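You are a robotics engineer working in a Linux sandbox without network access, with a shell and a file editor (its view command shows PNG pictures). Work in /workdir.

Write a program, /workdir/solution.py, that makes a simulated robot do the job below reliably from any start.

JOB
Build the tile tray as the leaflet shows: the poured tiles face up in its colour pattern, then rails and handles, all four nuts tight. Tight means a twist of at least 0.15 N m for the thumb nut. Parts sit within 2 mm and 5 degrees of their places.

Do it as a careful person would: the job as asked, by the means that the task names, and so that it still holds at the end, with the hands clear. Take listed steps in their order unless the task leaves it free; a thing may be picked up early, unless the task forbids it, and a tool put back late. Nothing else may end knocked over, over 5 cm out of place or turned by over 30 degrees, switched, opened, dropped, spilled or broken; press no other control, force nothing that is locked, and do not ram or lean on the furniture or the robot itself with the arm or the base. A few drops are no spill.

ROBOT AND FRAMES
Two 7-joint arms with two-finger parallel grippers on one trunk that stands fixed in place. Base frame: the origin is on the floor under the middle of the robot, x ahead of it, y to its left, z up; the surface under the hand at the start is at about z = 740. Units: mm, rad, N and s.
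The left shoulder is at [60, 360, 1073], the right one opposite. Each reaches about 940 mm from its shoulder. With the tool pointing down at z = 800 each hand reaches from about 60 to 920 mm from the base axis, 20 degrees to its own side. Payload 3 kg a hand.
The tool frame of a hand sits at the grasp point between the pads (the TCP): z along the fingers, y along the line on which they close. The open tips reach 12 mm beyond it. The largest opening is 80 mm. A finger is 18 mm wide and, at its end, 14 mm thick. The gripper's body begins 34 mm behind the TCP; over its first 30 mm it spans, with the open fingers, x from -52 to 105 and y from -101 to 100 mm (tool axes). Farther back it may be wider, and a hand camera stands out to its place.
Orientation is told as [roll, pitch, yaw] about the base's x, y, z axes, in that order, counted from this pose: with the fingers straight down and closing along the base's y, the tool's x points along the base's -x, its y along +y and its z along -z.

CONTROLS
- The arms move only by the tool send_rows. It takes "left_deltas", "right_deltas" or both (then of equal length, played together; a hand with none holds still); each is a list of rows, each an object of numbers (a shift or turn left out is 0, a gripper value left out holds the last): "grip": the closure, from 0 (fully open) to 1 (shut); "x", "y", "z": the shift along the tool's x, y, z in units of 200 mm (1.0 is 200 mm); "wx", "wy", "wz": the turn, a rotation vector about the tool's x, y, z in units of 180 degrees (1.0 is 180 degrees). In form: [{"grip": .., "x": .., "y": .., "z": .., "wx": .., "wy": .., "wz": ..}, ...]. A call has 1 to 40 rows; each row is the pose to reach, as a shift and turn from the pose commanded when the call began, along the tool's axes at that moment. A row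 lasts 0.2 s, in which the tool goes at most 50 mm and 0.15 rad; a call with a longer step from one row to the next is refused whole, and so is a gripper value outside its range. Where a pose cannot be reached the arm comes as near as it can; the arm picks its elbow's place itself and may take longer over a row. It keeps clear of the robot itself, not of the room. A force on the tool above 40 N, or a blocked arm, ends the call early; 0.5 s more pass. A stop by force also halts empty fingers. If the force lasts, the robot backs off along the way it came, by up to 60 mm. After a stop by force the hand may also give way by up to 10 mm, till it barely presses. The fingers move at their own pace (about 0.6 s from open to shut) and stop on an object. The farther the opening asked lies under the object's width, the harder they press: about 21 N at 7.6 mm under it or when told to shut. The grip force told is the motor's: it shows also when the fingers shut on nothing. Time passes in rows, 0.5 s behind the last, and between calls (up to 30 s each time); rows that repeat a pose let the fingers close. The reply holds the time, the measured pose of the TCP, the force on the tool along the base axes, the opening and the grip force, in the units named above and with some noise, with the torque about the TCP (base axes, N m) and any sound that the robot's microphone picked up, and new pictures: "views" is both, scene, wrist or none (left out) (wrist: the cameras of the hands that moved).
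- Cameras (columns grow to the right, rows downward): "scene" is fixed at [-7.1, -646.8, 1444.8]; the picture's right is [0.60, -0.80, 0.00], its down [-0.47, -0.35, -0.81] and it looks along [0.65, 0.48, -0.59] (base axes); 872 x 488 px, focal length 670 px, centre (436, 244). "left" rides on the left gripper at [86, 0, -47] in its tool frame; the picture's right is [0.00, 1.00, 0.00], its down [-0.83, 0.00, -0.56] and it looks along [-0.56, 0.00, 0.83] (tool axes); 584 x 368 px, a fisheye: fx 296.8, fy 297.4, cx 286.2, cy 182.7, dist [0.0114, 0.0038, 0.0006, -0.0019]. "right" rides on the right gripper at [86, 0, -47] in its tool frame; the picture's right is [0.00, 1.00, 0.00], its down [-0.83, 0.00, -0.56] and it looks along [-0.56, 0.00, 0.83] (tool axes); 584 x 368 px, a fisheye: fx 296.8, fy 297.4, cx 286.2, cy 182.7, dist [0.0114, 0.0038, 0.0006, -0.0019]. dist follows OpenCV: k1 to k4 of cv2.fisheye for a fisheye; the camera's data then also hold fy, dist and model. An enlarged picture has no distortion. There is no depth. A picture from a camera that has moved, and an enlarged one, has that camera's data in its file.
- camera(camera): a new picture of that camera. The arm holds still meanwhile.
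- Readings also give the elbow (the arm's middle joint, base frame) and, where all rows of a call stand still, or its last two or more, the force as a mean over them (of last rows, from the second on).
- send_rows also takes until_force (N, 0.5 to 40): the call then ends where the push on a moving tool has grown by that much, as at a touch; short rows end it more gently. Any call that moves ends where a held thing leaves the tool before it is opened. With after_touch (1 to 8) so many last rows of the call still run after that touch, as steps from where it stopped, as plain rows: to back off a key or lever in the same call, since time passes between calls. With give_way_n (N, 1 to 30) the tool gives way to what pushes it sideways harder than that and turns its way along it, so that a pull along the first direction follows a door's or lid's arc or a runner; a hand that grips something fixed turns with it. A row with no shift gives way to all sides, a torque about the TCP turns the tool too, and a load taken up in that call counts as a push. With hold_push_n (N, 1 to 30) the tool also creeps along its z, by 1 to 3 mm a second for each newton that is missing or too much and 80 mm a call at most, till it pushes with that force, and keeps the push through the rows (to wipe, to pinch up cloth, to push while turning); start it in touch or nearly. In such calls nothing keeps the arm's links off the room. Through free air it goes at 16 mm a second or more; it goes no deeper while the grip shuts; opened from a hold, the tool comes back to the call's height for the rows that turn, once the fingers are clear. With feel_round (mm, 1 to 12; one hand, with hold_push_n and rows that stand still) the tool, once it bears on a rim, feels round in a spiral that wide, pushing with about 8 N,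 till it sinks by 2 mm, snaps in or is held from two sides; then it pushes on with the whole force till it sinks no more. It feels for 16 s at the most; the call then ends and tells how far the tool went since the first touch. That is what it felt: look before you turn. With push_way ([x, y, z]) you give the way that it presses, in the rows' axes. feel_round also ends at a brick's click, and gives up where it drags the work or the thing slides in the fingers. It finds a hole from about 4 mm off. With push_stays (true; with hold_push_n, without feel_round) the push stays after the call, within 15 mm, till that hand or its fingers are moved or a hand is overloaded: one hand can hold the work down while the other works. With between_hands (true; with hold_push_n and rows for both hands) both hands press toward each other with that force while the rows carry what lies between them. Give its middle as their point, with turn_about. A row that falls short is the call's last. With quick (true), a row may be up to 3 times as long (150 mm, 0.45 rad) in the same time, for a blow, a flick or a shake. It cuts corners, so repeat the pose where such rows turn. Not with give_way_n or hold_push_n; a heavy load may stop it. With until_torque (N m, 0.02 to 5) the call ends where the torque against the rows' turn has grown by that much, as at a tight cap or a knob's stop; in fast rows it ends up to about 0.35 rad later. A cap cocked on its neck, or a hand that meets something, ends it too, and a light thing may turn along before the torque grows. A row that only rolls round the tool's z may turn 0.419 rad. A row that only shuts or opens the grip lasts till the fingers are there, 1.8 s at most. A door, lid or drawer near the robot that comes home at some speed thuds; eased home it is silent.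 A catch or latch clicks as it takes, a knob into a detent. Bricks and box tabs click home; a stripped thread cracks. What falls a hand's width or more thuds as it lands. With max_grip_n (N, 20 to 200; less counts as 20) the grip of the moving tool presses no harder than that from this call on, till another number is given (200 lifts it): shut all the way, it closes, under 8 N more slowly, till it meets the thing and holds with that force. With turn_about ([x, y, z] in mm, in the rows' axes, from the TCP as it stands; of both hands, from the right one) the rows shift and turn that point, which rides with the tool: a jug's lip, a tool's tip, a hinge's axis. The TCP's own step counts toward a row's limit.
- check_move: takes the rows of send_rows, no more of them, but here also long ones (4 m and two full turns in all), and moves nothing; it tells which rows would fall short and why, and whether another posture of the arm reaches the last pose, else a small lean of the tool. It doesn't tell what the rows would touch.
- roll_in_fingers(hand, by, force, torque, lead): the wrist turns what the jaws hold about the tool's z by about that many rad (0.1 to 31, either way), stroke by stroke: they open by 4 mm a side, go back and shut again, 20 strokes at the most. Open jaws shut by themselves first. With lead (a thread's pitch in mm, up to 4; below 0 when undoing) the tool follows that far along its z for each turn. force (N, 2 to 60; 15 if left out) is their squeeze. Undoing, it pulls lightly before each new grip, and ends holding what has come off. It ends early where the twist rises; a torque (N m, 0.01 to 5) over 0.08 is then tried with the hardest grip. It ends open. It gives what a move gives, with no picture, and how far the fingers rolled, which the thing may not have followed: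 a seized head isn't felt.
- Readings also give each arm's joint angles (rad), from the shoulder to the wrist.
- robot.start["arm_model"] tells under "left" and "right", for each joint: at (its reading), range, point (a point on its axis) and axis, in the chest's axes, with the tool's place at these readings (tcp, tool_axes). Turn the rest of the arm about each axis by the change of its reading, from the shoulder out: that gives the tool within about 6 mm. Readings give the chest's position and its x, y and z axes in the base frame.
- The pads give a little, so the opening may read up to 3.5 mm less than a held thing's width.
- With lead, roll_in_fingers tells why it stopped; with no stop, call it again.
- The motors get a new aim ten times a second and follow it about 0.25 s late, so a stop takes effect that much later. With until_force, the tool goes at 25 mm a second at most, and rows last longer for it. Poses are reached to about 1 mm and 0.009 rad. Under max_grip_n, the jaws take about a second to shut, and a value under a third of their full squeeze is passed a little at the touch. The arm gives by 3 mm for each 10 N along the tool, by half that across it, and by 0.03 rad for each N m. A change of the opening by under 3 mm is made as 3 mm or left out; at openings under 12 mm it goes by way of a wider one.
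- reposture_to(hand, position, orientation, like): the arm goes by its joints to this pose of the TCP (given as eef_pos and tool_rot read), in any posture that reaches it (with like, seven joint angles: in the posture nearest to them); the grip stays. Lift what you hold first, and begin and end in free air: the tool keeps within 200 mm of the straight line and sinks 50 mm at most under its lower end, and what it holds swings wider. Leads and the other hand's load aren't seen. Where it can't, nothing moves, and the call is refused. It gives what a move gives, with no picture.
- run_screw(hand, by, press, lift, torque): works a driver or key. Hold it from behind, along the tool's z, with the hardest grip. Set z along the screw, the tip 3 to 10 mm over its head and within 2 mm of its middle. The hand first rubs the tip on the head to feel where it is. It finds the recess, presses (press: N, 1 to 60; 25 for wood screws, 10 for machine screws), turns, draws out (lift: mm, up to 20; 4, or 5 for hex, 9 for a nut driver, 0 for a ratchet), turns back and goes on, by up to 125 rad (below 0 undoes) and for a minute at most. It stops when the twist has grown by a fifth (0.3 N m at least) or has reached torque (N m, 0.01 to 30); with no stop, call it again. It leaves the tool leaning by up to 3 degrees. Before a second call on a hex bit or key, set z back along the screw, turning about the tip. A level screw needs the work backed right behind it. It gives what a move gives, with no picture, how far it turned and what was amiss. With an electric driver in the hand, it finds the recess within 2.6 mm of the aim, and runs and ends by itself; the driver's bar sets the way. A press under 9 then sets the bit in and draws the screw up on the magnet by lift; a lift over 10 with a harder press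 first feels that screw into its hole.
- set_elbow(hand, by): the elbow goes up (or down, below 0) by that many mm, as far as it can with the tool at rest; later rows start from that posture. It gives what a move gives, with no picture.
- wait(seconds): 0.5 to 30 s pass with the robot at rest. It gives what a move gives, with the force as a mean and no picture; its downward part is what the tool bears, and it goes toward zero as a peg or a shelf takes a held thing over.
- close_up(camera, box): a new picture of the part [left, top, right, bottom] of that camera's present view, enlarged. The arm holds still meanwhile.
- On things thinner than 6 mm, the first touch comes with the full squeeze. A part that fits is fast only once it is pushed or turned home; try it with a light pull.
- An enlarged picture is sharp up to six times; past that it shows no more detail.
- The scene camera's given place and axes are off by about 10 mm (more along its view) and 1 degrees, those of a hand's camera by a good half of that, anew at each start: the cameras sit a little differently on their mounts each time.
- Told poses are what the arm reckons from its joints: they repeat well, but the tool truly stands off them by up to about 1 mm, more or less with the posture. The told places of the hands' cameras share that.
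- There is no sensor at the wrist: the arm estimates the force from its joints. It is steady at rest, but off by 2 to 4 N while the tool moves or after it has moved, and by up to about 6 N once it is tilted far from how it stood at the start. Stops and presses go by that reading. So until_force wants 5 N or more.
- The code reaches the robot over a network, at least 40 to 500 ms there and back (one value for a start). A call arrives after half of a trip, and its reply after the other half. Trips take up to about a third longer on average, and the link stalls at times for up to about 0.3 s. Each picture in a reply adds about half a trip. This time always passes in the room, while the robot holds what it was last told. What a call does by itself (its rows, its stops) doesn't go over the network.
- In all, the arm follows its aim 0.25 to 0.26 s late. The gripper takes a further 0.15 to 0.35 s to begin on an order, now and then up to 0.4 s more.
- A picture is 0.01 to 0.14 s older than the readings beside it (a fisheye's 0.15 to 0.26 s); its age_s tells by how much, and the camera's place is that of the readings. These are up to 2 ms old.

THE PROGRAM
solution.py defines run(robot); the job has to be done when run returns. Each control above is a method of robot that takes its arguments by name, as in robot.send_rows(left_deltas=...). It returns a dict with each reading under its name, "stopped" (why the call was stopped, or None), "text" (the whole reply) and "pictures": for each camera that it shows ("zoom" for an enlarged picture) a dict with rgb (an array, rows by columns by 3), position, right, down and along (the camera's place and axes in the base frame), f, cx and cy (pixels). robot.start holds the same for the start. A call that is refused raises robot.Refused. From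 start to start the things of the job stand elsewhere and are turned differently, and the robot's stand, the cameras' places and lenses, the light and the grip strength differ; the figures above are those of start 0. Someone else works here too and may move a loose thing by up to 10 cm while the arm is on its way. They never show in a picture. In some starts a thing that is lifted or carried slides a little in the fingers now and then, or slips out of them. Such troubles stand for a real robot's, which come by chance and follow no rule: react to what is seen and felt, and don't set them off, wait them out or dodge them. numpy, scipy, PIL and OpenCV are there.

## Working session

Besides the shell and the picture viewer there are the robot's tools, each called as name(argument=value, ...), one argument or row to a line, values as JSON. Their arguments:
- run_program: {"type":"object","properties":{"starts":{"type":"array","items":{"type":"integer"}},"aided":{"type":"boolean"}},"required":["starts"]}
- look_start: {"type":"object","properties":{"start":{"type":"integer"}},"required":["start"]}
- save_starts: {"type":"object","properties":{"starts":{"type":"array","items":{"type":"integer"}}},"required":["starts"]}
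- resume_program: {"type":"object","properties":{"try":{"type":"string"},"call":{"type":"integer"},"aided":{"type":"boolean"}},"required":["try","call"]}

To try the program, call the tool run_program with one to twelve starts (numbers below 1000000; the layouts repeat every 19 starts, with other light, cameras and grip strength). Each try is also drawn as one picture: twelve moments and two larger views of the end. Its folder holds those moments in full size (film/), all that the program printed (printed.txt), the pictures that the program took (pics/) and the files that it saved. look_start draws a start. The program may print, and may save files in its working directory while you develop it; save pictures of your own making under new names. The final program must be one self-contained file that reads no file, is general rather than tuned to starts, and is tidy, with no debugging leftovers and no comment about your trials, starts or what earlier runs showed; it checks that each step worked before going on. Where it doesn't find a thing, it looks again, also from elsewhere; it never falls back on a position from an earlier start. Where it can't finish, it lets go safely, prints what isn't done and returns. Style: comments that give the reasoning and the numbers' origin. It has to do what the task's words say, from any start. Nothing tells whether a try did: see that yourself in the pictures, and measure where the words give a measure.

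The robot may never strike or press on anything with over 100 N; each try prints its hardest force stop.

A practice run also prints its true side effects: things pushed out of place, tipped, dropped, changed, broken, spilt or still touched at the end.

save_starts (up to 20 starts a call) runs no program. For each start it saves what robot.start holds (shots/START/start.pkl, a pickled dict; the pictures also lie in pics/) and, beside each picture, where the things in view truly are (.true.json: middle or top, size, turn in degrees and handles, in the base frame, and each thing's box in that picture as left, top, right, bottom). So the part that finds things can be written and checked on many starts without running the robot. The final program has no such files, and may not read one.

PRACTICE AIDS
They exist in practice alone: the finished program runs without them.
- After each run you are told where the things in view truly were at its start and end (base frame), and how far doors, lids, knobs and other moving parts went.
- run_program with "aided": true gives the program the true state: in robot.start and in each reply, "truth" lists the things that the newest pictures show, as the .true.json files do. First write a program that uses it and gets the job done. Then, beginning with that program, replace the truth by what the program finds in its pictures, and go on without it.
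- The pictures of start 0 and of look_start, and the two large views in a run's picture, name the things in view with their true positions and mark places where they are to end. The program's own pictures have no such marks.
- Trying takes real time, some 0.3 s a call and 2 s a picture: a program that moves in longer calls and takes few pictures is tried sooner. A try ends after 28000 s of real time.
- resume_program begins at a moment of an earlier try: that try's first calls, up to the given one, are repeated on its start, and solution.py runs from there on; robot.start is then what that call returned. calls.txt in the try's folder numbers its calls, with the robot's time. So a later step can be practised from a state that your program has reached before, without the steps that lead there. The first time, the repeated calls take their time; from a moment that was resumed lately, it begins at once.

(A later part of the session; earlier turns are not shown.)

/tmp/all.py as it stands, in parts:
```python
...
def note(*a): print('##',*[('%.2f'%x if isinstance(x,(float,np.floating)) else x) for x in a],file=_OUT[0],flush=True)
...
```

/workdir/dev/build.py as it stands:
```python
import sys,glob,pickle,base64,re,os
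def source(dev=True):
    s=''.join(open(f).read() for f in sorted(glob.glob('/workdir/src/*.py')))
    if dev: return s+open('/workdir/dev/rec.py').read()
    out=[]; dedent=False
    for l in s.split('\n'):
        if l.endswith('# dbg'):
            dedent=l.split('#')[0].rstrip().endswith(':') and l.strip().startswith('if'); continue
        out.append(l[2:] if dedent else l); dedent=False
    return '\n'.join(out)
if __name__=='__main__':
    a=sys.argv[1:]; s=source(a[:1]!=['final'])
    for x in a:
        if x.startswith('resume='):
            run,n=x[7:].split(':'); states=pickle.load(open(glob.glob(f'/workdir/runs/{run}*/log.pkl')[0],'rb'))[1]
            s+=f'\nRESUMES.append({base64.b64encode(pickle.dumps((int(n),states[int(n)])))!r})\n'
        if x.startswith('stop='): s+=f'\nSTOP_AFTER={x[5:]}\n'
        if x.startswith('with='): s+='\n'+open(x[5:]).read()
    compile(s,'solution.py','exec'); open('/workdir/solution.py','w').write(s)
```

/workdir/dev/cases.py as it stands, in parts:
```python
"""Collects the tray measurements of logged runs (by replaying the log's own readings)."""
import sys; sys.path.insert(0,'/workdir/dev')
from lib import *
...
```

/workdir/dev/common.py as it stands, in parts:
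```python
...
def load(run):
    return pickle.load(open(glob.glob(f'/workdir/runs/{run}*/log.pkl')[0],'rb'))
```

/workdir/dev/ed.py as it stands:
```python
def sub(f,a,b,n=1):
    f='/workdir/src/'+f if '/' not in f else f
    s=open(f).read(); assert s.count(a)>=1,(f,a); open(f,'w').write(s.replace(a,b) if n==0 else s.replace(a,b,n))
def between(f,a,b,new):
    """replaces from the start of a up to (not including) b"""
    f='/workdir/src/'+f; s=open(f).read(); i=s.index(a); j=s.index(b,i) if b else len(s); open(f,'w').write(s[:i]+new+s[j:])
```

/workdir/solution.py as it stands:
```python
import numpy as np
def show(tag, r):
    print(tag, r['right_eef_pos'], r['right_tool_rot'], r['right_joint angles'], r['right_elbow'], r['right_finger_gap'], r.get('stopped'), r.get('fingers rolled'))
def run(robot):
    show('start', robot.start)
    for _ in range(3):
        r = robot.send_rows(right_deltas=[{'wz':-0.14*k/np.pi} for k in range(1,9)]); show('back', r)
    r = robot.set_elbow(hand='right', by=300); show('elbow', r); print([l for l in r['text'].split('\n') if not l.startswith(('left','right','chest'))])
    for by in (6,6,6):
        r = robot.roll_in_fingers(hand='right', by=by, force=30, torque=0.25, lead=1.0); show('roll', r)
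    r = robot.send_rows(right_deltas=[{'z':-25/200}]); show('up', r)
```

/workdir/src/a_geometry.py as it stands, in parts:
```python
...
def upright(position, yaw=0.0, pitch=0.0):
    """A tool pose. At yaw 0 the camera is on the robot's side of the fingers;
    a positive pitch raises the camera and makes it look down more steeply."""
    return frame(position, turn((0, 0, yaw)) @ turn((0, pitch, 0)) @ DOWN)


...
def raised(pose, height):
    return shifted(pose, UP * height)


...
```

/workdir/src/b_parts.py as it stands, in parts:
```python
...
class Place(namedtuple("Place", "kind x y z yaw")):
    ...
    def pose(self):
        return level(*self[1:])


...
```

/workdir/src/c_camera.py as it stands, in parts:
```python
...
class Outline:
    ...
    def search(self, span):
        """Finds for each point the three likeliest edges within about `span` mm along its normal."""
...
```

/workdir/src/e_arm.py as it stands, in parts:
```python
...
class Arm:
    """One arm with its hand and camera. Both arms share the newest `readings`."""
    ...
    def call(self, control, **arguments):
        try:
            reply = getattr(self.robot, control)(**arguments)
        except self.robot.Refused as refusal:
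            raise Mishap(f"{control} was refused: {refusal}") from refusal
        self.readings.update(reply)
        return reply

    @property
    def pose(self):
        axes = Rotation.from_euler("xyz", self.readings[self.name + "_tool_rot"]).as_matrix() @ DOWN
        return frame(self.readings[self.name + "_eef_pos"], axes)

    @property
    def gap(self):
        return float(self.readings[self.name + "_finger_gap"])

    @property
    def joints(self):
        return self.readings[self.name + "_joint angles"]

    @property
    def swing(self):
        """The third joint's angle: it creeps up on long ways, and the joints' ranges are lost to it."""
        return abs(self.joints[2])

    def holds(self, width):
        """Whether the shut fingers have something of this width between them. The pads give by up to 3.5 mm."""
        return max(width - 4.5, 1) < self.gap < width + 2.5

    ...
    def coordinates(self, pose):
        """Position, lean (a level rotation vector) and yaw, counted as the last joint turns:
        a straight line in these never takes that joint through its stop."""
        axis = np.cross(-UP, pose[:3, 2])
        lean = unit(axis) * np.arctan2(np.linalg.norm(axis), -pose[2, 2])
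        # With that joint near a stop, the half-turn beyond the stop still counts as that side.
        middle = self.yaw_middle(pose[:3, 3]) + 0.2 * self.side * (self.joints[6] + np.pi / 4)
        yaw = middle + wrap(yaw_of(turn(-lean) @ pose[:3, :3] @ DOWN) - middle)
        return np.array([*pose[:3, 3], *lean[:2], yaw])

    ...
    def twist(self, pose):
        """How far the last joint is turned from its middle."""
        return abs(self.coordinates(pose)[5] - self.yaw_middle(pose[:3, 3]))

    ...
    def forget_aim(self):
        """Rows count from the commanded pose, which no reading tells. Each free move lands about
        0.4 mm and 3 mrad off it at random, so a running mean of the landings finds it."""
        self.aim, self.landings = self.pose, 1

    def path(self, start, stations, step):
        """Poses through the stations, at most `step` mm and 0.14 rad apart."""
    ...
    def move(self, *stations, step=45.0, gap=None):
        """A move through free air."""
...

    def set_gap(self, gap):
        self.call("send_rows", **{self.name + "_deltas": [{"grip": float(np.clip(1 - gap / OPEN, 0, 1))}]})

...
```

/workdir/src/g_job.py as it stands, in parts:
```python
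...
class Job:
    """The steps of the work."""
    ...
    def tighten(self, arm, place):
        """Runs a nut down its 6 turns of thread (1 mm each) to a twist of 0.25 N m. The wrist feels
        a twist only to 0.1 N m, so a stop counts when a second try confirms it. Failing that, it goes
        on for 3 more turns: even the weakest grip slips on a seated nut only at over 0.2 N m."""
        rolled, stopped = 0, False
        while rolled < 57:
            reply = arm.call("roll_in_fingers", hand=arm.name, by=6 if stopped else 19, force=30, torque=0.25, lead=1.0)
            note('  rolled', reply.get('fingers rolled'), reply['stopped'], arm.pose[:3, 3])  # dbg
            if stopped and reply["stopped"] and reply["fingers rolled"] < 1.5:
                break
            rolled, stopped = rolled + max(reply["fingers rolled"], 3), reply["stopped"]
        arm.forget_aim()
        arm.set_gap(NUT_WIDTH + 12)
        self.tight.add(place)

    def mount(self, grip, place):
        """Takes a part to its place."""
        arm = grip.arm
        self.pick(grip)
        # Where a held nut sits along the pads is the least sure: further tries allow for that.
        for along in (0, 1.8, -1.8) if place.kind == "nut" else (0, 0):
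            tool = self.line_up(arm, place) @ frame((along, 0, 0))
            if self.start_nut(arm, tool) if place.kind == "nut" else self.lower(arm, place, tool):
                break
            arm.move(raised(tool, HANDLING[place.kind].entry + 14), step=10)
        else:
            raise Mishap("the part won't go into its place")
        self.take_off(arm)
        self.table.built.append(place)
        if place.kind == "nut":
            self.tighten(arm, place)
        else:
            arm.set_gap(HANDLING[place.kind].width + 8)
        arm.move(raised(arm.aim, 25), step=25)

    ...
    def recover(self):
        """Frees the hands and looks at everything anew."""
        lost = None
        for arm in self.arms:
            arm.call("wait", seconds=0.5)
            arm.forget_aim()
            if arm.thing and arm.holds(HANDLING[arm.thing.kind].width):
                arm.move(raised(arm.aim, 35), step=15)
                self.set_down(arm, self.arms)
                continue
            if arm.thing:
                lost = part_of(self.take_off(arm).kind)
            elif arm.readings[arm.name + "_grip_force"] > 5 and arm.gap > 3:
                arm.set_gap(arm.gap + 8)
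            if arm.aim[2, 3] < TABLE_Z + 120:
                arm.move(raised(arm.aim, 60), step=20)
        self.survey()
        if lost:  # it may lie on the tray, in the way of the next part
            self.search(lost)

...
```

resume_program(
  try="042_start331",
  call=491,
)

```text
start 331: the program ran to its end; ended at 1856 s after 8 calls; force stops 0; side effects: none; picture: runs/046_start331/film.png
truly, at the start (base frame, mm): tray base middle [683.0, 53.0, 760.0], turned -81.0 degrees; poured tile middle [532.0, 559.0, 744.0], turned -33.0 degrees; poured tile middle [811.0, 394.0, 744.0], turned -44.0 degrees; poured tile middle [621.0, 441.0, 744.0], turned 70.0 degrees; poured tile middle [536.0, 370.0, 744.0], turned -134.0 degrees; poured tile middle [619.0, 554.0, 744.0], turned 115.0 degrees; poured tile middle [500.0, -27.0, 744.0], turned 94.0 degrees; poured tile middle [577.0, 277.0, 744.0], turned 171.0 degrees; poured tile middle [529.0, 460.0, 744.0], turned -160.0 degrees; poured tile middle [698.0, 436.0, 744.0], turned -72.0 degrees; poured tile middle [469.0, 231.0, 744.0], turned -99.0 degrees; poured tile middle [445.0, 442.0, 744.0], turned -64.0 degrees; poured tile middle [734.0, 317.0, 744.0], turned -8.0 degrees; side rail middle [590.0, -441.0, 748.0], turned 11.0 degrees; tray handle middle [547.0, -185.0, 758.0], turned -88.0 degrees; side rail middle [566.0, -132.0, 748.0], turned 180.0 degrees
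truly, at the end (base frame, mm): tray base middle [609.0, 40.0, 760.0], turned -82.0 degrees; poured tile middle [567.0, -47.0, 756.0], turned -172.0 degrees; poured tile middle [559.0, 7.0, 756.0], turned -82.0 degrees; poured tile middle [665.0, 20.0, 756.0], turned 98.0 degrees; poured tile middle [545.0, 111.0, 756.0], turned 98.0 degrees; poured tile middle [657.0, 73.0, 756.0], turned 8.0 degrees; poured tile middle [612.0, 13.0, 756.0], turned 8.0 degrees; poured tile middle [605.0, 66.0, 756.0], turned -172.0 degrees; poured tile middle [598.0, 118.0, 756.0], turned 98.0 degrees; poured tile middle [672.0, -32.0, 756.0], turned -172.0 degrees; poured tile middle [552.0, 59.0, 756.0], turned -83.0 degrees; poured tile middle [619.0, -39.0, 756.0], turned -172.0 degrees; poured tile middle [650.0, 126.0, 756.0], turned 8.0 degrees; side rail middle [517.0, 28.0, 760.0], turned 98.0 degrees; tray handle middle [625.0, -78.0, 786.0], turned -82.0 degrees; side rail middle [701.0, 52.0, 760.0], turned 98.0 degrees
start [716.1, -65.2, 791.4] [0.002, -0.011, -2.197] [1.196, 1.447, -1.258, 1.351, 1.365, 1.3, 2.093] [249.1, -94.1, 1086.9] 32.7 None None
back [716.4, -65.1, 791.7] [-0.007, -0.007, -1.075] [1.173, 1.381, -1.18, 1.354, 1.276, 1.241, 0.983] [253.0, -98.1, 1102.0] 32.7 None None
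back [715.8, -64.9, 791.0] [-0.009, 0.005, 0.045] [1.155, 1.342, -1.131, 1.358, 1.222, 1.21, -0.129] [256.0, -100.9, 1110.0] 32.7 None None
back [716.2, -64.7, 791.9] [0.0, 0.008, 1.164] [1.122, 1.276, -1.044, 1.365, 1.129, 1.148, -1.229] [261.0, -108.0, 1125.2] 32.7 None None
elbow [716.4, -65.5, 791.7] [-0.002, 0.009, 1.161] [0.679, 0.934, -0.326, 1.428, 0.34, 0.843, -0.915] [310.8, -192.0, 1198.0] 32.7 None None
['time_s: 1766.6']
roll [716.5, -63.4, 792.0] [0.005, -0.01, -1.731] [0.792, 0.974, -0.476, 1.419, 0.503, 0.873, 1.902] [299.1, -171.0, 1190.1] 31.5 None 6.004
roll [716.8, -64.0, 792.1] [0.0, 0.009, 1.25] [0.354, 0.902, 0.089, 1.431, -0.105, 0.819, -0.768] [338.0, -249.0, 1204.1] 31.5 the twist at the wrist rose to the torque asked for 0.017
roll [716.6, -65.8, 792.4] [0.008, -0.016, -2.911] [0.031, 0.991, 0.517, 1.401, -0.559, 0.915, -2.667] [361.8, -310.1, 1186.1] 31.5 the twist at the wrist rose to the torque asked for 4.084
up [716.9, -65.9, 816.9] [0.008, -0.016, -2.911] [0.019, 0.948, 0.534, 1.415, -0.545, 0.944, -2.672] [357.0, -311.9, 1200.0] 31.5 None None
```

```bash
cd /workdir && python3 - <<'E'
import glob,re
for f in sorted(glob.glob('runs/041*/trace.txt')):
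    out=[];cur=[]
    for l in open(f):
        if 'rolled' in l:
            m=re.search(r'rolled\s+(\S+)\s+(\S+)',l); z=re.findall(r'[\d.]+',l)[-1]
            cur.append(('%.1f'%float(m.group(1)))+('S' if m.group(2)!='None' else ''))
        elif cur: out.append(' '.join(cur)); cur=[]
    print(f[-13:-10],' | '.join(out))
E
sed -n 1,40p dev/x14.py
```

```text
_fill=Job.fill
def fill(job,place):
    if not getattr(job,'tipped',0):
        job.tipped=1; job.table.loose=[t for t in job.table.loose if part_of(t.kind)!='nut']; job.survey()
        print([(t.kind,t.pose[:2,3].round()) for t in job.table.loose])
    _fill(job,place)
Job.fill=fill
def _tighten(job,arm,place):
    arm.call("roll_in_fingers", hand=arm.name, by=19, force=30, torque=0.25, lead=1.0)
    arm.call("roll_in_fingers", hand=arm.name, by=19, force=30, torque=0.25, lead=1.0)
    arm.forget_aim(); arm.set_gap(NUT_WIDTH+12); job.tight.add(place)
Job.tighten=_tightenTraceback (most recent call last):
  File "<stdin>", line 7, in <module>
AttributeError: 'NoneType' object has no attribute 'group'
```

```bash
cd /workdir && grep -h -i "rolled" runs/041_start314/trace.txt | head -4; python3 - <<'E'
import glob,re
for f in sorted(glob.glob('runs/041*/trace.txt')):
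    out=[];cur=[]
    for l in open(f):
        m=re.search(r' rolled\s+([\d.]+)\s+(\S+)',l)
        if m: cur.append(('%.1f'%float(m.group(1)))+('S' if m.group(2)!='None' else ''))
        elif cur and 'seated' in l: out.append(' '.join(cur)); cur=[]
    print(f[-13:-10],' | '.join(out))
E
```

```text
    TEXT fingers rolled: 19.007 | strokes: 7
##   rolled 19.01 None [543.  278.9 790. ]
    TEXT fingers rolled: 15.708 | strokes: 6
##   rolled 15.71 None [541.5 278.  787.4]
314 19.0 15.7 11.6 4.2S 6.0 12.2 | 18.7 15.7 7.3S 0.0S | 18.5 15.7 15.7 10.5 | 18.9 15.7 7.6S 6.0 5.7S 6.0
315 18.9 15.7 9.5S 6.0 6.1S 0.0S | 18.5 15.7 4.1S 6.0 0.0S 6.0 6.4 | 18.9 15.7 10.3 5.5S 6.0 0.3S | 18.7 15.7 4.0S 3.0S 6.0 4.7S 5.1S
316 18.7 15.7 11.8 12.7S | 18.7 15.7 15.7 12.6 | 18.5 15.7 9.5 11.6S 6.0 | 18.3 15.7 12.4 12.6
317 18.9 15.7 6.4S 6.0 0.2S 6.0 0.0S | 18.7 15.7 8.4 10.6 0.0S 6.0 | 18.9 15.7 11.5 0.0S 6.0 13.5 | 18.9 15.7 15.7 10.5
318 18.7 15.7 7.9S 0.5S | 18.5 15.7 4.7S 0.0S | 18.7 15.7 3.6S 6.0 0.3S 0.0S | 18.7 15.7 15.7 0.0S 0.4S
319 18.7 15.7 3.6S 6.0 7.5 10.3 | 18.7 15.7 3.6S 6.0 4.8S 6.0 0.3S | 18.7 15.7 3.2S 3.8S 6.0 6.6 9.4S | 18.5 15.7 13.6 2.4S 0.0S
320 18.5 15.7 4.1S 3.2S 6.0 10.3 | 18.7 15.7 3.2S 4.0S 5.2 2.7S 6.0 0.0S | 19.0 15.7 3.2S 6.0S 4.2S 6.0 15.6 | 18.5 15.7 3.6S 3.7S 1.0S
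321 19.0 15.7 6.3 0.0S 0.0S | 18.5 15.7 4.0S 3.0S 6.0 15.7 | 18.1 15.7 8.4 13.8 2.7S | 18.1 15.7 11.3 9.9S 6.0
322 18.9 15.7 3.2S 0.0S | 18.5 15.7 8.4 0.0S 6.0 0.0S 6.0 | 18.9 15.7 3.2S 0.0S | 18.7 15.7 3.6S 0.0S
323 18.7 15.7 15.7 3.7S 6.0 | 18.7 15.7 10.5 14.8 | 18.5 15.7 9.7 14.5 | 18.3 15.7 15.7 14.7
324 18.7 15.7 7.8S 0.5S | 18.7 15.7 4.1S 0.5S | 19.0 15.7 9.4 3.0S 3.6S 3.0S 5.5S | 18.7 15.5 4.1S 0.5S
```

```bash
cd /workdir && cat > /tmp/t.py <<'E'
import sys; sys.path.insert(0,'/workdir/dev')
from ed import *
sub('e_arm.py','''    def set_gap(self, gap):
''','''    def unwind(self, rows):
        """With its last joint at a stop (2.86 rad from the middle) the arm sticks. If so, this turns the
        hand back about its own axis, by 0.14 rad a row. Tells whether it had to."""
        twist = self.joints[6] + np.pi / 4
        at_stop = abs(twist) > 2.75
        if at_stop:
            step = float(self.side * np.sign(twist) * 0.14 / np.pi)
            self.call("send_rows", **{self.name + "_deltas": [{"wz": step * (row + 1)} for row in range(rows)]})
        self.forget_aim()
        return at_stop

    def set_gap(self, gap):
''')
sub('g_job.py','''            if stopped and reply["stopped"] and reply["fingers rolled"] < 1.5:
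''','''            if arm.unwind(8):  # a twist at a stroke's end overruns the wrist, and the elbow swings down for it
                arm.call("set_elbow", hand=arm.name, by=300)
            if stopped and reply["stopped"] and reply["fingers rolled"] < 1.5:
''')
sub('g_job.py','''            arm.call("wait", seconds=0.5)
            arm.forget_aim()
''','''            arm.call("wait", seconds=0.5)
            arm.unwind(2)
''')
E
python3 /tmp/t.py; python3 - <<'E'
import pickle
d=pickle.load(open('/workdir/shots/200/start.pkl','rb'))
for n in ('left','right'): print(d['arm_model'][n]['axis'][-1], d['arm_model'][n]['range'][-1])
E
grep -n -i "above 40\|over 40\|overload\|40 N" runs/04[01]*/trace.txt runs/03*/trace.txt | cut -c1-220 | head -20; cat dev/rec.py
```

```text
[0.0002, -0.0003, 1.0] [-3.64774, 2.07694]
[0.0002, -0.0002, -1.0] [-3.64774, 2.07694]
runs/040_start310/trace.txt:880:605 send_rows right=1 (1.3) 845.9 [587.5, -84.6, 773.2] [-0.002, -0.007, 1.754] [1.0, -1.2, 0.7] 25.3 0.1 stopped in row 1 (right hand): the force on the tool passed its limit at 40 N (the
runs/040_start310/trace.txt:920:    TEXT stops so far: 1, the hardest at 40 N
runs/040_start310/trace.txt:1152:    TEXT stops so far: 1, the hardest at 40 N
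runs/040_start310/trace.txt:1164:    TEXT stops so far: 1, the hardest at 40 N
runs/040_start310/trace.txt:1270:    TEXT stops so far: 1, the hardest at 40 N | fingers rolled: 18.85 | strokes: 7
runs/040_start310/trace.txt:1272:    TEXT stops so far: 1, the hardest at 40 N | fingers rolled: 15.708 | strokes: 6
runs/040_start310/trace.txt:1285:    TEXT stops so far: 1, the hardest at 40 N
runs/040_start310/trace.txt:1309:    TEXT stops so far: 1, the hardest at 40 N | fingers rolled: 18.326 | strokes: 7
runs/040_start310/trace.txt:1311:    TEXT stops so far: 1, the hardest at 40 N | fingers rolled: 18.85 | strokes: 7
runs/040_start310/trace.txt:1411:    TEXT stops so far: 1, the hardest at 40 N | fingers rolled: 18.85 | strokes: 7
runs/040_start310/trace.txt:1413:    TEXT stops so far: 1, the hardest at 40 N | fingers rolled: 15.708 | strokes: 6
runs/040_start310/trace.txt:1575:    TEXT stops so far: 1, the hardest at 40 N
runs/040_start310/trace.txt:1622:    TEXT stops so far: 1, the hardest at 40 N
runs/040_start310/trace.txt:1668:    TEXT stops so far: 1, the hardest at 40 N
runs/040_start310/trace.txt:1678:    TEXT stops so far: 1, the hardest at 40 N | fingers rolled: 18.5 | strokes: 7
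runs/040_start310/trace.txt:1680:    TEXT stops so far: 1, the hardest at 40 N | fingers rolled: 15.708 | strokes: 6
runs/040_start311/trace.txt:215:154 send_rows left_=4 (1.7) 263.8 [562.2, -67.8, 778.2] [0.002, 0.001, 0.001] [-1.6, 1.8, 0.2] 1.6 3.4 stopped in row 4 (left hand): the force on the tool passed its limit at 40 N (the rea
runs/040_start311/trace.txt:218:## !!! MISHAP stopped in row 4 (left hand): the force on the tool passed its limit at 40 N (the readings are from after the stop); the commanded pose is now the measured one
runs/040_start311/trace.txt:326:    TEXT stops so far: 1, the hardest at 40 N
runs/040_start311/trace.txt:576:410 send_rows left_=4 until=6 (1.2) 678.6 [619.5, 160.2, 752.6] [-0.002, 0.028, 0.0] [-1.7, 0.8, -1.0] 47.1 34.8 stopped in row 4 (left hand): the force on the tool passed its limit at 40 

import time as _time, pickle as _pickle, base64 as _b64, sys as _sys
np.set_printoptions(precision=2,suppress=True,linewidth=200)
_OUT=[_sys.stdout]; RESUME=None; RESUMES=[]; STOP_AFTER=None
def note(*a): print('##',*[('%.2f'%x if isinstance(x,(float,np.floating)) else x) for x in a],file=_OUT[0],flush=True)
def dpose(a,b,world=False):
    e=inverse(a)@b
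    return (b-a)[:3,3] if world else e[:3,3],(turn_of(e[:3,:3])*1000).round()
def state_of(job):
    t=job.table; th=lambda x:None if x is None else (x.kind,x.pose.copy(),x.on_top)
    return dict(outline=t.outline,tray=th(t.tray),leaflet=th(t.leaflet),loose=[th(x) for x in t.loose],built=[PLACES.index(p) for p in t.built],
        arms=[dict(green=a.green,mount=a.mount,aim=a.aim,landings=a.landings,lens={k:v for k,v in a.lens.items() if k!='rgb'}) for a in job.arms],failed=list(job.planner.failed),tight=[PLACES.index(p) for p in job.tight],place=PLACES.index(job.arms[0].robot.place),
        readings={k:v for k,v in job.arms[0].readings.items() if k not in('pictures','text')})
def put_state(job,s):
    t=job.table; th=lambda x:Thing(x[0],x[1],x[2] is True)
    t.outline=s['outline']; t.tray=th(s['tray']); t.leaflet=th(s['leaflet']); t.loose=[th(x) for x in s['loose']]; t.built=[PLACES[i] for i in s['built']]
    for a,d in zip(job.arms,s['arms']):
        a.__dict__.update(d); a.lens=dict(d['lens'],rgb=np.zeros((368,584,3),np.uint8))
    job.planner.failed=list(s['failed']); job.tight={PLACES[i] for i in s.get('tight',[])}; job.arms[0].readings.update(s['readings'])
def _slim(r):
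    r=dict(r)
    if r.get('pictures'): r['pictures']={k:{a:b for a,b in v.items() if a!='rgb'} for k,v in r['pictures'].items()}
    return r
class Rec:
    def __init__(s,robot):
        s.robot=robot; s.start=dict(robot.start); s.Refused=robot.Refused; s.n=0; s.states={}; s.log={0:('start',{},_slim(s.start))}
        s.done=0; s.place=PLACES[0]; s.state=None; s.live=type(robot).__name__!='Replay'; s.t0=_time.time()
        resume=RESUME
        if RESUMES and s.start.get('time_s',0)>1:
            resume=min((_pickle.loads(_b64.b64decode(x)) for x in RESUMES),key=lambda x:abs(x[1]['readings']['time_s']-s.start['time_s']))
            print('resumed',resume[0],resume[1]['readings']['time_s'],s.start['time_s'])
        if resume:
            s.n,s.state=resume
            s.start=dict(s.state['readings'],pictures={h:dict(d['lens'],rgb=np.full((368,584,3),d.get('green',(100,120,98)),np.uint8)) for h,d in zip(('left','right'),s.state['arms'])})
        if s.live: _OUT[0]=open('trace.txt','w')
    def restore(s,job):
        if s.state: put_state(job,s.state); s.done=int(s.state.get('place',len(job.table.built)) not in s.state['built'])
        return bool(s.state)
    def checkpoint(s,job):
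        s.states[s.n]=state_of(job); note('checkpoint',s.n,'real %.0f'%(_time.time()-s.t0)); s.save()
        if STOP_AFTER and PLACES.index(s.place)>=STOP_AFTER: raise Unfinished('told to stop')
    def __getattr__(s,name):
        def call(**kw):
            t=_time.time(); s.n+=1
            try: r=getattr(s.robot,name)(**kw)
            except s.Refused as e:
                s.log[s.n]=(name,kw,str(e)); note('REFUSED',name,e); raise
            s.log[s.n]=(name,kw,_slim(r))
            short=' '.join(f"{k[:5]}={len(v) if k.endswith('deltas') else v}" for k,v in kw.items())
            h='left' if 'left' in short else 'right'
            if s.live: print(s.n,name,short,'(%.1f)'%(_time.time()-t),*[r[k] for k in('time_s',*[h+k for k in('_eef_pos','_tool_rot','_ft_force','_finger_gap','_grip_force')],'stopped') if r.get(k) is not None],file=_OUT[0],flush=True)
            if s.live and (name not in('send_rows','camera','close_up','wait') or 'sound' in r.get('text','').lower()): print('    TEXT',' | '.join(l for l in r.get('text','').split('\n') if not l.startswith(('left_','right_','chest','time_s','left joints','right joints'))),file=_OUT[0],flush=True)
            return r
        return call
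    def save(s):
        if s.live: _pickle.dump((s.log,s.states),open('log.pkl','wb'))
```

```bash
cd /workdir && grep -l "passed its limit" runs/03[5-9]*/trace.txt runs/04*/trace.txt; for f in runs/041_start320 runs/040_start310 runs/040_start311; do echo == $f; grep -B7 -A2 "^[0-9].*passed its limit" $f/trace.txt | cut -c1-190; done
```

```text
runs/040_start310/trace.txt
runs/040_start311/trace.txt
runs/041_start320/trace.txt
== runs/041_start320
##   held 0.89 0.90 [ 0.03 -0.01 -0.09] [ 0. -3. -0.]
##   tray 0.81 [584.03 -16.7  739.89] 171.52 moved 0.35
313 send_rows left_=4 (1.7) 420.0 [565.9, 39.7, 777.4] [0.0, 0.0, -1.723] [-0.6, -1.9, -0.9] 47.2 36.0
314 send_rows left_=1 until=7 (0.9) 420.9 [566.1, 39.8, 773.3] [0.0, 0.0, -1.723] [-0.7, -2.1, 0.7] 47.2 36.5
##   lowered 6.29 [0.4  0.26 0.5 ] [0. 2. 3.]
315 close_up camer=left box=[159, 224, 434, 361] (1.1)
##   held 0.87 0.88 [ 0.01  0.   -0.09] [-0. -3. -0.]
316 send_rows left_=1 (2.0) 422.4 [566.0, 39.8, 773.3] [0.002, 0.0, -1.723] [-0.9, -1.7, 0.6] 56.2 0.0 stopped in row 1 (left hand): the force on the tool passed its limit at 40 N (the readi
317 send_rows left_=1 (0.8) 423.2 [566.4, 40.1, 798.2] [0.0, 0.0, -1.723] [0.7, -1.8, 0.2] 56.2 0.1
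## checkpoint 317 real 442
== runs/040_start310
##   lowered 17.00 [ 0.06  0.55 -0.23] [-0. -4. -0.]
602 close_up camer=right box=[131, 0, 406, 368] (0.8)
##   held 0.48 0.47 [ 0.   -0.   -0.17] [ 0. -3. -0.]
603 send_rows right=3 until=7 (1.0) 844.6 [587.6, -84.7, 773.2] [-0.002, -0.007, 1.754] [-0.4, -1.4, 0.0] 17.3 24.1
##   lowered 3.22 [ 0.56 -0.45  0.56] [ 2. -4.  2.]
604 close_up camer=right box=[131, 0, 406, 368] (0.9)
##   held 0.55 0.55 [0.02 0.02 0.29] [-0. -0.  0.]
605 send_rows right=1 (1.3) 845.9 [587.5, -84.6, 773.2] [-0.002, -0.007, 1.754] [1.0, -1.2, 0.7] 25.3 0.1 stopped in row 1 (right hand): the force on the tool passed its limit at 40 N (the r
606 send_rows right=1 (0.7) 846.8 [587.0, -85.2, 797.9] [-0.002, -0.007, 1.754] [-0.3, -0.9, -1.3] 25.3 0.3
## checkpoint 606 real 645
== runs/040_start311
##   tray 0.74 [610.42 -38.91 739.56] 95.80 moved 0.21
##   seated 0.89 0.94 12.45 [10.67 -3.43  5.26] [ 16. -10.  10.] 0.89
149 send_rows right=13 (1.8) 253.1 [640.0, -540.4, 1070.0] [0.002, -0.002, -0.003] [1.0, -0.8, 0.1] 80.0 0.0
150 send_rows left_=16 (2.8) 257.3 [562.5, -59.8, 807.0] [0.0, 0.002, 0.002] [-1.6, 0.1, -1.9] 14.0 0.1
151 send_rows left_=1 (0.6) 258.7 [562.7, -59.6, 807.1] [0.0, 0.002, 0.002] [-1.7, 0.1, -1.9] 0.0 26.9
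152 send_rows left_=1 (0.5) 259.7 [562.9, -60.2, 787.6] [-0.002, 0.002, 0.002] [-0.4, 0.9, -0.8] 0.0 26.8
153 send_rows left_=9 until=6 (1.6) 262.1 [563.2, -60.1, 779.3] [0.0, 0.002, 0.002] [0.8, 1.6, -0.9] 0.0 27.2 stopped in row 8 (left hand): the force on the tool changed by as much as was as
154 send_rows left_=4 (1.7) 263.8 [562.2, -67.8, 778.2] [0.002, 0.001, 0.001] [-1.6, 1.8, 0.2] 1.6 3.4 stopped in row 4 (left hand): the force on the tool passed its limit at 40 N (the readi
155 send_rows left_=4 (0.8) 265.3 [561.3, -66.7, 857.9] [0.002, 0.001, 0.001] [-0.3, 0.2, -1.5] 0.0 0.0
156 send_rows left_=1 (0.7) 267.1 [561.6, -66.7, 858.0] [0.002, 0.001, 0.001] [-0.3, 0.2, -1.1] 80.0 0.2
--
405 send_rows left_=4 (1.3) 671.7 [612.8, -89.9, 805.2] [-0.007, 0.019, 0.096] [-1.1, 1.0, -1.0] 47.1 34.5
406 close_up camer=left box=[146, 237, 396, 363] (0.9)
##   held 0.71 0.86 [ 0.04 -0.   -0.75] [ -0. -30.  -0.]
407 send_rows left_=7 (1.8) 674.6 [619.2, 160.3, 823.2] [0.0, 0.028, -0.002] [-0.6, 1.5, -0.2] 47.1 34.8
408 camera camer=left (0.9)
## set down magenta [620. 160. 740.]
409 send_rows left_=3 (1.3) 676.7 [619.3, 159.9, 773.2] [-0.002, 0.028, -0.002] [-1.6, 1.8, -1.9] 47.1 34.9
410 send_rows left_=4 until=6 (1.2) 678.6 [619.5, 160.2, 752.6] [-0.002, 0.028, 0.0] [-1.7, 0.8, -1.0] 47.1 34.8 stopped in row 4 (left hand): the force on the tool passed its limit at 40 N 
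411 send_rows left_=1 (0.8) 680.0 [619.4, 160.3, 752.6] [0.0, 0.028, -0.002] [-1.6, 1.9, -1.7] 56.1 0.3
412 send_rows left_=1 (0.5) 681.1 [619.1, 159.8, 783.0] [-0.002, 0.028, 0.0] [-1.8, 0.9, -2.5] 56.1 0.1
```

```bash
cd /workdir && python3 dev/build.py final && cat >> solution.py <<'E'

def run(robot):
    arm = Arm.__new__(Arm); arm.robot, arm.readings, arm.name, arm.side = robot, dict(robot.start), "right", -1
    arm.shoulder = np.array([60., -360, 1073]); arm.forget_aim()
    def show(): print(arm.pose[:3, 3], arm.joints, arm.gap, arm.readings.get("stopped"), arm.readings.get("fingers rolled"))
    show(); print(arm.unwind(8)); show()
    arm.call("set_elbow", hand=arm.name, by=300); show()
    arm.forget_aim(); arm.set_gap(33); arm.move(raised(arm.aim, 25), step=25); show()
    arm.move(raised(arm.aim, 100), upright((640, -540, 1070))); show()
E
```

```text
(no output)
```

resume_program(
  try="042_start333",
  call=633,
)

```text
start 333: the program ran to its end; ended at 2055 s after 5 calls; force stops 0; side effects: none; picture: runs/047_start333/film.png
truly, at the start (base frame, mm): tray base middle [758.0, 77.0, 760.0], turned -152.0 degrees; poured tile middle [825.0, 493.0, 744.0], turned -57.0 degrees; poured tile middle [814.0, 612.0, 744.0], turned -128.0 degrees; poured tile middle [673.0, 287.0, 744.0], turned 141.0 degrees; poured tile middle [720.0, 532.0, 744.0], turned 114.0 degrees; poured tile middle [569.0, 465.0, 744.0], turned -73.0 degrees; poured tile middle [578.0, 342.0, 744.0], turned 42.0 degrees; poured tile middle [772.0, 296.0, 744.0], turned 37.0 degrees; poured tile middle [546.0, 214.0, 744.0], turned 116.0 degrees; poured tile middle [547.0, 106.0, 744.0], turned -64.0 degrees; poured tile middle [903.0,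 307.0, 744.0], turned -101.0 degrees; poured tile middle [630.0, 551.0, 744.0], turned -15.0 degrees; poured tile middle [659.0, 448.0, 744.0], turned -141.0 degrees; side rail middle [543.0, -106.0, 748.0], turned 88.0 degrees; tray handle middle [848.0, -403.0, 758.0], turned 75.0 degrees; side rail middle [757.0, -167.0, 748.0], turned 175.0 degrees
truly, at the end (base frame, mm): tray base middle [658.0, 174.0, 760.0], turned -177.0 degrees; poured tile middle [740.0, 126.0, 756.0], turned -86.0 degrees; poured tile middle [688.0, 122.0, 756.0], turned 94.0 degrees; poured tile middle [684.0, 176.0, 756.0], turned 93.0 degrees; poured tile middle [734.0, 231.0, 756.0], turned 93.0 degrees; poured tile middle [579.0, 169.0, 756.0], turned -87.0 degrees; poured tile middle [681.0, 228.0, 756.0], turned -87.0 degrees; poured tile middle [631.0, 172.0, 756.0], turned -87.0 degrees; poured tile middle [628.0, 225.0, 756.0], turned 3.0 degrees; poured tile middle [582.0, 116.0, 756.0], turned -87.0 degrees; poured tile middle [634.0, 120.0, 756.0], turned -177.0 degrees; poured tile middle [737.0, 178.0, 756.0], turned 93.0 degrees; poured tile middle [575.0, 222.0, 756.0], turned -177.0 degrees; side rail middle [652.0, 266.0, 760.0], turned -177.0 degrees; tray handle middle [776.0, 181.0, 786.0], turned 3.0 degrees; side rail middle [664.0, 81.0, 760.0], turned -176.0 degrees
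[544.9  72.5 789.6] [1.698, 1.34, -1.229, 1.71, 1.388, 1.201, 2.094] 19.8 the arm has no room for the strokes 0.035
True
[545.9  72.7 789.8] [1.672, 1.288, -1.182, 1.707, 1.33, 1.157, 0.979] 19.6 None 0.035
[545.9  72.5 789.6] [0.902, 0.723, -0.183, 1.801, 0.209, 0.628, 1.504] 19.6 None 0.035
[544.3  72.4 814.2] [0.913, 0.668, -0.195, 1.819, 0.201, 0.665, 1.511] 32.6 None 0.035
[ 637.8 -541.6 1069.4] [0.269, 0.211, -0.618, 1.845, 0.141, 1.127, -0.4] 32.6 None 0.035
```

```bash
cd /workdir && grep -h "##   rolled" runs/*/trace.txt | sed -E 's/##   rolled [0-9.]+ //; s/\[.*//' | sort | uniq -c; cat > /tmp/t.py <<'E'
import sys; sys.path.insert(0,'/workdir/dev')
from ed import *
between('e_arm.py','    def unwind(self, rows):','    def set_gap','''    def unwind(self, rows):
        """Turns the hand about its own axis toward the last joint's middle, by 0.14 rad a row."""
        step = float(self.side * np.sign(self.wrist) * 0.14 / np.pi)
        self.call("send_rows", **{self.name + "_deltas": [{"wz": step * (row + 1)} for row in range(rows)]})
        self.forget_aim()

''')
sub('e_arm.py','''    def holds(self, width):
''','''    @property
    def wrist(self):
        """The last joint's angle from the middle of its range."""
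        return self.joints[6] + np.pi / 4

    @property
    def at_stop(self):
        """The last joint's stops lie at 2.86 rad. There the arm sticks until that joint is turned back."""
        return abs(self.wrist) > 2.75

    def holds(self, width):
''')
sub('e_arm.py','0.2 * self.side * (self.joints[6] + np.pi / 4)','0.2 * self.side * self.wrist')
sub('e_arm.py','"""How far the last joint is turned from its middle."""','"""How far the last joint would be turned from its middle in a pose."""')
between('g_job.py','        rolled, stopped = 0, False\n','    def mount(self','''        rolled, twisted = 0, False
        for _ in range(16):
            reply = arm.call("roll_in_fingers", hand=arm.name, by=6 if twisted else 19, force=30, torque=0.25, lead=1.0)
            note('  rolled', reply.get('fingers rolled'), reply['stopped'], arm.pose[:3, 3], arm.wrist, arm.swing)  # dbg
            confirming, twisted = twisted, "twist" in (reply["stopped"] or "")
            rolled += max(reply["fingers rolled"], 3 * twisted)
            # A twist at a stroke's end can run the wrist into its stop and swing the elbow down.
            if arm.at_stop or reply["stopped"] and not twisted:
                arm.set_gap(NUT_WIDTH + 10)  # first, lest the nut be undone
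                arm.unwind(8)
                arm.call("set_elbow", hand=arm.name, by=300)
            if rolled > 57 or confirming and twisted and reply["fingers rolled"] < 1.5:
                self.tight.add(place)
                break
        arm.forget_aim()
        arm.set_gap(NUT_WIDTH + 12)

''')
sub('g_job.py','''            arm.unwind(2)
''','''            arm.forget_aim()
            if arm.at_stop:
                arm.unwind(2)
''')
E
python3 /tmp/t.py; python3 dev/build.py final && awk 'length>120' solution.py; cat >> solution.py <<'E'

def run(robot):
    arm = Arm.__new__(Arm); arm.robot, arm.readings, arm.name, arm.side = robot, dict(robot.start), "right", -1
    arm.shoulder = np.array([60., -360, 1073]); arm.forget_aim()
    call = arm.call
    def loud(control, **k):
        r = call(control, **k); print(control, arm.pose[:3, 3], arm.joints, arm.gap, r.get("stopped"), r.get("fingers rolled")); return r
    arm.call = loud
    print(arm.joints, arm.gap, robot.start["stopped"])
    job = Job.__new__(Job); job.tight = set(); job.tighten(arm, 1); print(job.tight)
    arm.move(raised(arm.aim, 25), step=25)
E
```

```text
    323 None 
      1 it turns too hard, or the strokes slip, at about 0.22 N m 
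      1 it turns too hard, or the strokes slip, at about 0.24 N m 
      1 it turns too hard, or the strokes slip, at about 0.25 N m 
      1 it turns too hard, or the strokes slip, at about 0.28 N m 
      4 the arm has no room for the strokes 
      1 the grip shut on nothing 
      1 the jaws are shut, and hold nothing 
    127 the twist at the wrist rose to the torque asked for 
```

resume_program(
  try="042_start333",
  call=632,
)

```text
start 333: the program ran to its end; ended at 2418 s after 24 calls; force stops 0; side effects: none; picture: runs/048_start333/film.png
truly, at the start (base frame, mm): tray base middle [758.0, 77.0, 760.0], turned -152.0 degrees; poured tile middle [825.0, 493.0, 744.0], turned -57.0 degrees; poured tile middle [814.0, 612.0, 744.0], turned -128.0 degrees; poured tile middle [673.0, 287.0, 744.0], turned 141.0 degrees; poured tile middle [720.0, 532.0, 744.0], turned 114.0 degrees; poured tile middle [569.0, 465.0, 744.0], turned -73.0 degrees; poured tile middle [578.0, 342.0, 744.0], turned 42.0 degrees; poured tile middle [772.0, 296.0, 744.0], turned 37.0 degrees; poured tile middle [546.0, 214.0, 744.0], turned 116.0 degrees; poured tile middle [547.0, 106.0, 744.0], turned -64.0 degrees; poured tile middle [903.0, 307.0, 744.0], turned -101.0 degrees; poured tile middle [630.0, 551.0, 744.0], turned -15.0 degrees; poured tile middle [659.0, 448.0, 744.0], turned -141.0 degrees; side rail middle [543.0, -106.0, 748.0], turned 88.0 degrees; tray handle middle [848.0, -403.0, 758.0], turned 75.0 degrees; side rail middle [757.0, -167.0, 748.0], turned 175.0 degrees
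truly, at the end (base frame, mm): tray base middle [657.0, 173.0, 760.0], turned -177.0 degrees; poured tile middle [740.0, 125.0, 756.0], turned -87.0 degrees; poured tile middle [687.0, 122.0, 756.0], turned 94.0 degrees; poured tile middle [684.0, 175.0, 756.0], turned 93.0 degrees; poured tile middle [733.0, 231.0, 756.0], turned 93.0 degrees; poured tile middle [578.0, 169.0, 756.0], turned -87.0 degrees; poured tile middle [681.0, 228.0, 756.0], turned -87.0 degrees; poured tile middle [631.0, 172.0, 756.0], turned -87.0 degrees; poured tile middle [628.0, 224.0, 756.0], turned 3.0 degrees; poured tile middle [581.0, 116.0, 756.0], turned -87.0 degrees; poured tile middle [634.0, 119.0, 756.0], turned -177.0 degrees; poured tile middle [737.0, 178.0, 756.0], turned 93.0 degrees; poured tile middle [575.0, 221.0, 756.0], turned -177.0 degrees; side rail middle [652.0, 266.0, 760.0], turned -177.0 degrees; tray handle middle [775.0, 180.0, 786.0], turned 3.0 degrees; side rail middle [663.0, 80.0, 760.0], turned -176.0 degrees
] 19.8 the arm has no room for the strokes 0.035
send_rows [544.9  72.4 789.6] [1.698, 1.342, -1.229, 1.712, 1.391, 1.203, 2.093] 30.8 None None
send_rows [544.6  72.7 789.3] [1.672, 1.278, -1.173, 1.712, 1.326, 1.148, 0.977] 30.8 None None
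set_elbow [545.   72.2 789.9] [0.904, 0.719, -0.185, 1.805, 0.213, 0.627, 1.506] 30.8 None None
roll_in_fingers [545.4  72.4 789.5] [0.36, 0.763, 0.391, 1.789, -0.438, 0.667, -1.011] 31.8 the twist at the wrist rose to the torque asked for 4.171
roll_in_fingers [545.3  72.9 789.9] [0.862, 0.717, -0.14, 1.801, 0.155, 0.627, 1.477] 32.2 None 6.004
roll_in_fingers [544.7  73.2 789.1] [0.07, 0.915, 0.738, 1.744, -0.824, 0.826, -2.89] 31.8 the twist at the wrist rose to the torque asked for 5.376
roll_in_fingers [544.8  73.4 788.4] [0.45, 0.747, 0.298, 1.782, -0.337, 0.668, -0.482] 31.8 the twist at the wrist rose to the torque asked for 5.777
roll_in_fingers [544.5  73.5 788.3] [1.096, 0.768, -0.389, 1.778, 0.428, 0.682, 2.072] 31.8 None 6.004
send_rows [544.5  73.5 788.3] [1.096, 0.768, -0.389, 1.778, 0.428, 0.682, 2.072] 31.8 None None
send_rows [544.6  73.8 788.5] [0.944, 0.733, -0.225, 1.789, 0.241, 0.651, 1.054] 31.8 None None
set_elbow [544.7  73.3 788.3] [0.944, 0.733, -0.227, 1.789, 0.243, 0.651, 1.058] 31.8 None None
roll_in_fingers [544.5  73.3 788.1] [1.054, 0.757, -0.346, 1.78, 0.38, 0.675, 2.068] 32.0 None 11.467
send_rows [544.4  73.3 788. ] [1.054, 0.757, -0.344, 1.78, 0.38, 0.675, 2.068] 32.0 None None
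send_rows [544.7  73.1 788.1] [0.904, 0.728, -0.183, 1.789, 0.199, 0.649, 1.058] 32.0 None None
set_elbow [544.5  73.2 788.1] [0.904, 0.73, -0.183, 1.789, 0.199, 0.649, 1.063] 32.0 None None
roll_in_fingers [544.1  72.2 788.1] [1.138, 0.78, -0.436, 1.78, 0.483, 0.691, 2.077] 31.8 None 11.537
send_rows [544.1  72.1 788. ] [1.138, 0.78, -0.436, 1.78, 0.483, 0.691, 2.077] 31.8 None None
send_rows [544.4  72.6 788.4] [0.988, 0.738, -0.272, 1.796, 0.304, 0.644, 1.056] 31.8 None None
set_elbow [544.4  72.3 788. ] [0.787, 0.714, -0.059, 1.805, 0.063, 0.621, 1.21] 31.8 None None
roll_in_fingers [544.6  72.4 788.3] [0.831, 0.717, -0.106, 1.799, 0.119, 0.63, 1.424] 31.8 the twist at the wrist rose to the torque asked for 0.209
roll_in_fingers [544.7  72.7 788. ] [0.768, 0.717, -0.044, 1.796, 0.061, 0.632, 1.175] 32.2 None 6.004
send_rows [544.7  72.7 788. ] [0.768, 0.717, -0.044, 1.796, 0.061, 0.632, 1.175] 32.2 None None
{1}
send_rows [544.1  72.8 812.2] [0.771, 0.665, -0.045, 1.812, 0.058, 0.67, 1.178] 32.2 None None
```

```bash
cd /workdir && cat > /tmp/t.py <<'E'
import sys; sys.path.insert(0,'/workdir/dev')
from ed import *
sub('g_job.py','''            confirming, twisted = twisted, "twist" in (reply["stopped"] or "")
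''','''            why = reply["stopped"] or ""
            if "nothing" in why:  # the nut has left the fingers
                break
            confirming, twisted = twisted, "twist" in why or "too hard" in why
''')
sub('g_job.py','''if arm.at_stop or reply["stopped"] and not twisted:''','''if arm.at_stop or why and not twisted:''')
E
python3 /tmp/t.py; python3 dev/build.py; grep -n "def tighten" -A28 solution.py
```

```text
2059:    def tighten(self, arm, place):
2060-        """Runs a nut down its 6 turns of thread (1 mm each) to a twist of 0.25 N m. The wrist feels
2061-        a twist only to 0.1 N m, so a stop counts when a second try confirms it. Failing that, it goes
2062-        on for 3 more turns: even the weakest grip slips on a seated nut only at over 0.2 N m."""
2063-        rolled, twisted = 0, False
2064-        for _ in range(16):
2065-            reply = arm.call("roll_in_fingers", hand=arm.name, by=6 if twisted else 19, force=30, torque=0.25, lead=1.0)
2066-            note('  rolled', reply.get('fingers rolled'), reply['stopped'], arm.pose[:3, 3], arm.wrist, arm.swing)  # dbg
2067-            why = reply["stopped"] or ""
2068-            if "nothing" in why:  # the nut has left the fingers
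2069-                break
2070-            confirming, twisted = twisted, "twist" in why or "too hard" in why
2071-            rolled += max(reply["fingers rolled"], 3 * twisted)
2072-            # A twist at a stroke's end can run the wrist into its stop and swing the elbow down.
2073-            if arm.at_stop or why and not twisted:
2074-                arm.set_gap(NUT_WIDTH + 10)  # first, lest the nut be undone
2075-                arm.unwind(8)
2076-                arm.call("set_elbow", hand=arm.name, by=300)
2077-            if rolled > 57 or confirming and twisted and reply["fingers rolled"] < 1.5:
2078-                self.tight.add(place)
2079-                break
2080-        arm.forget_aim()
2081-        arm.set_gap(NUT_WIDTH + 12)
2082-
2083-    def mount(self, grip, place):
2084-        """Takes a part to its place."""
2085-        arm = grip.arm
2086-        self.pick(grip)
2087-        # Where a held nut sits along the pads is the least sure: further tries allow for that.
```

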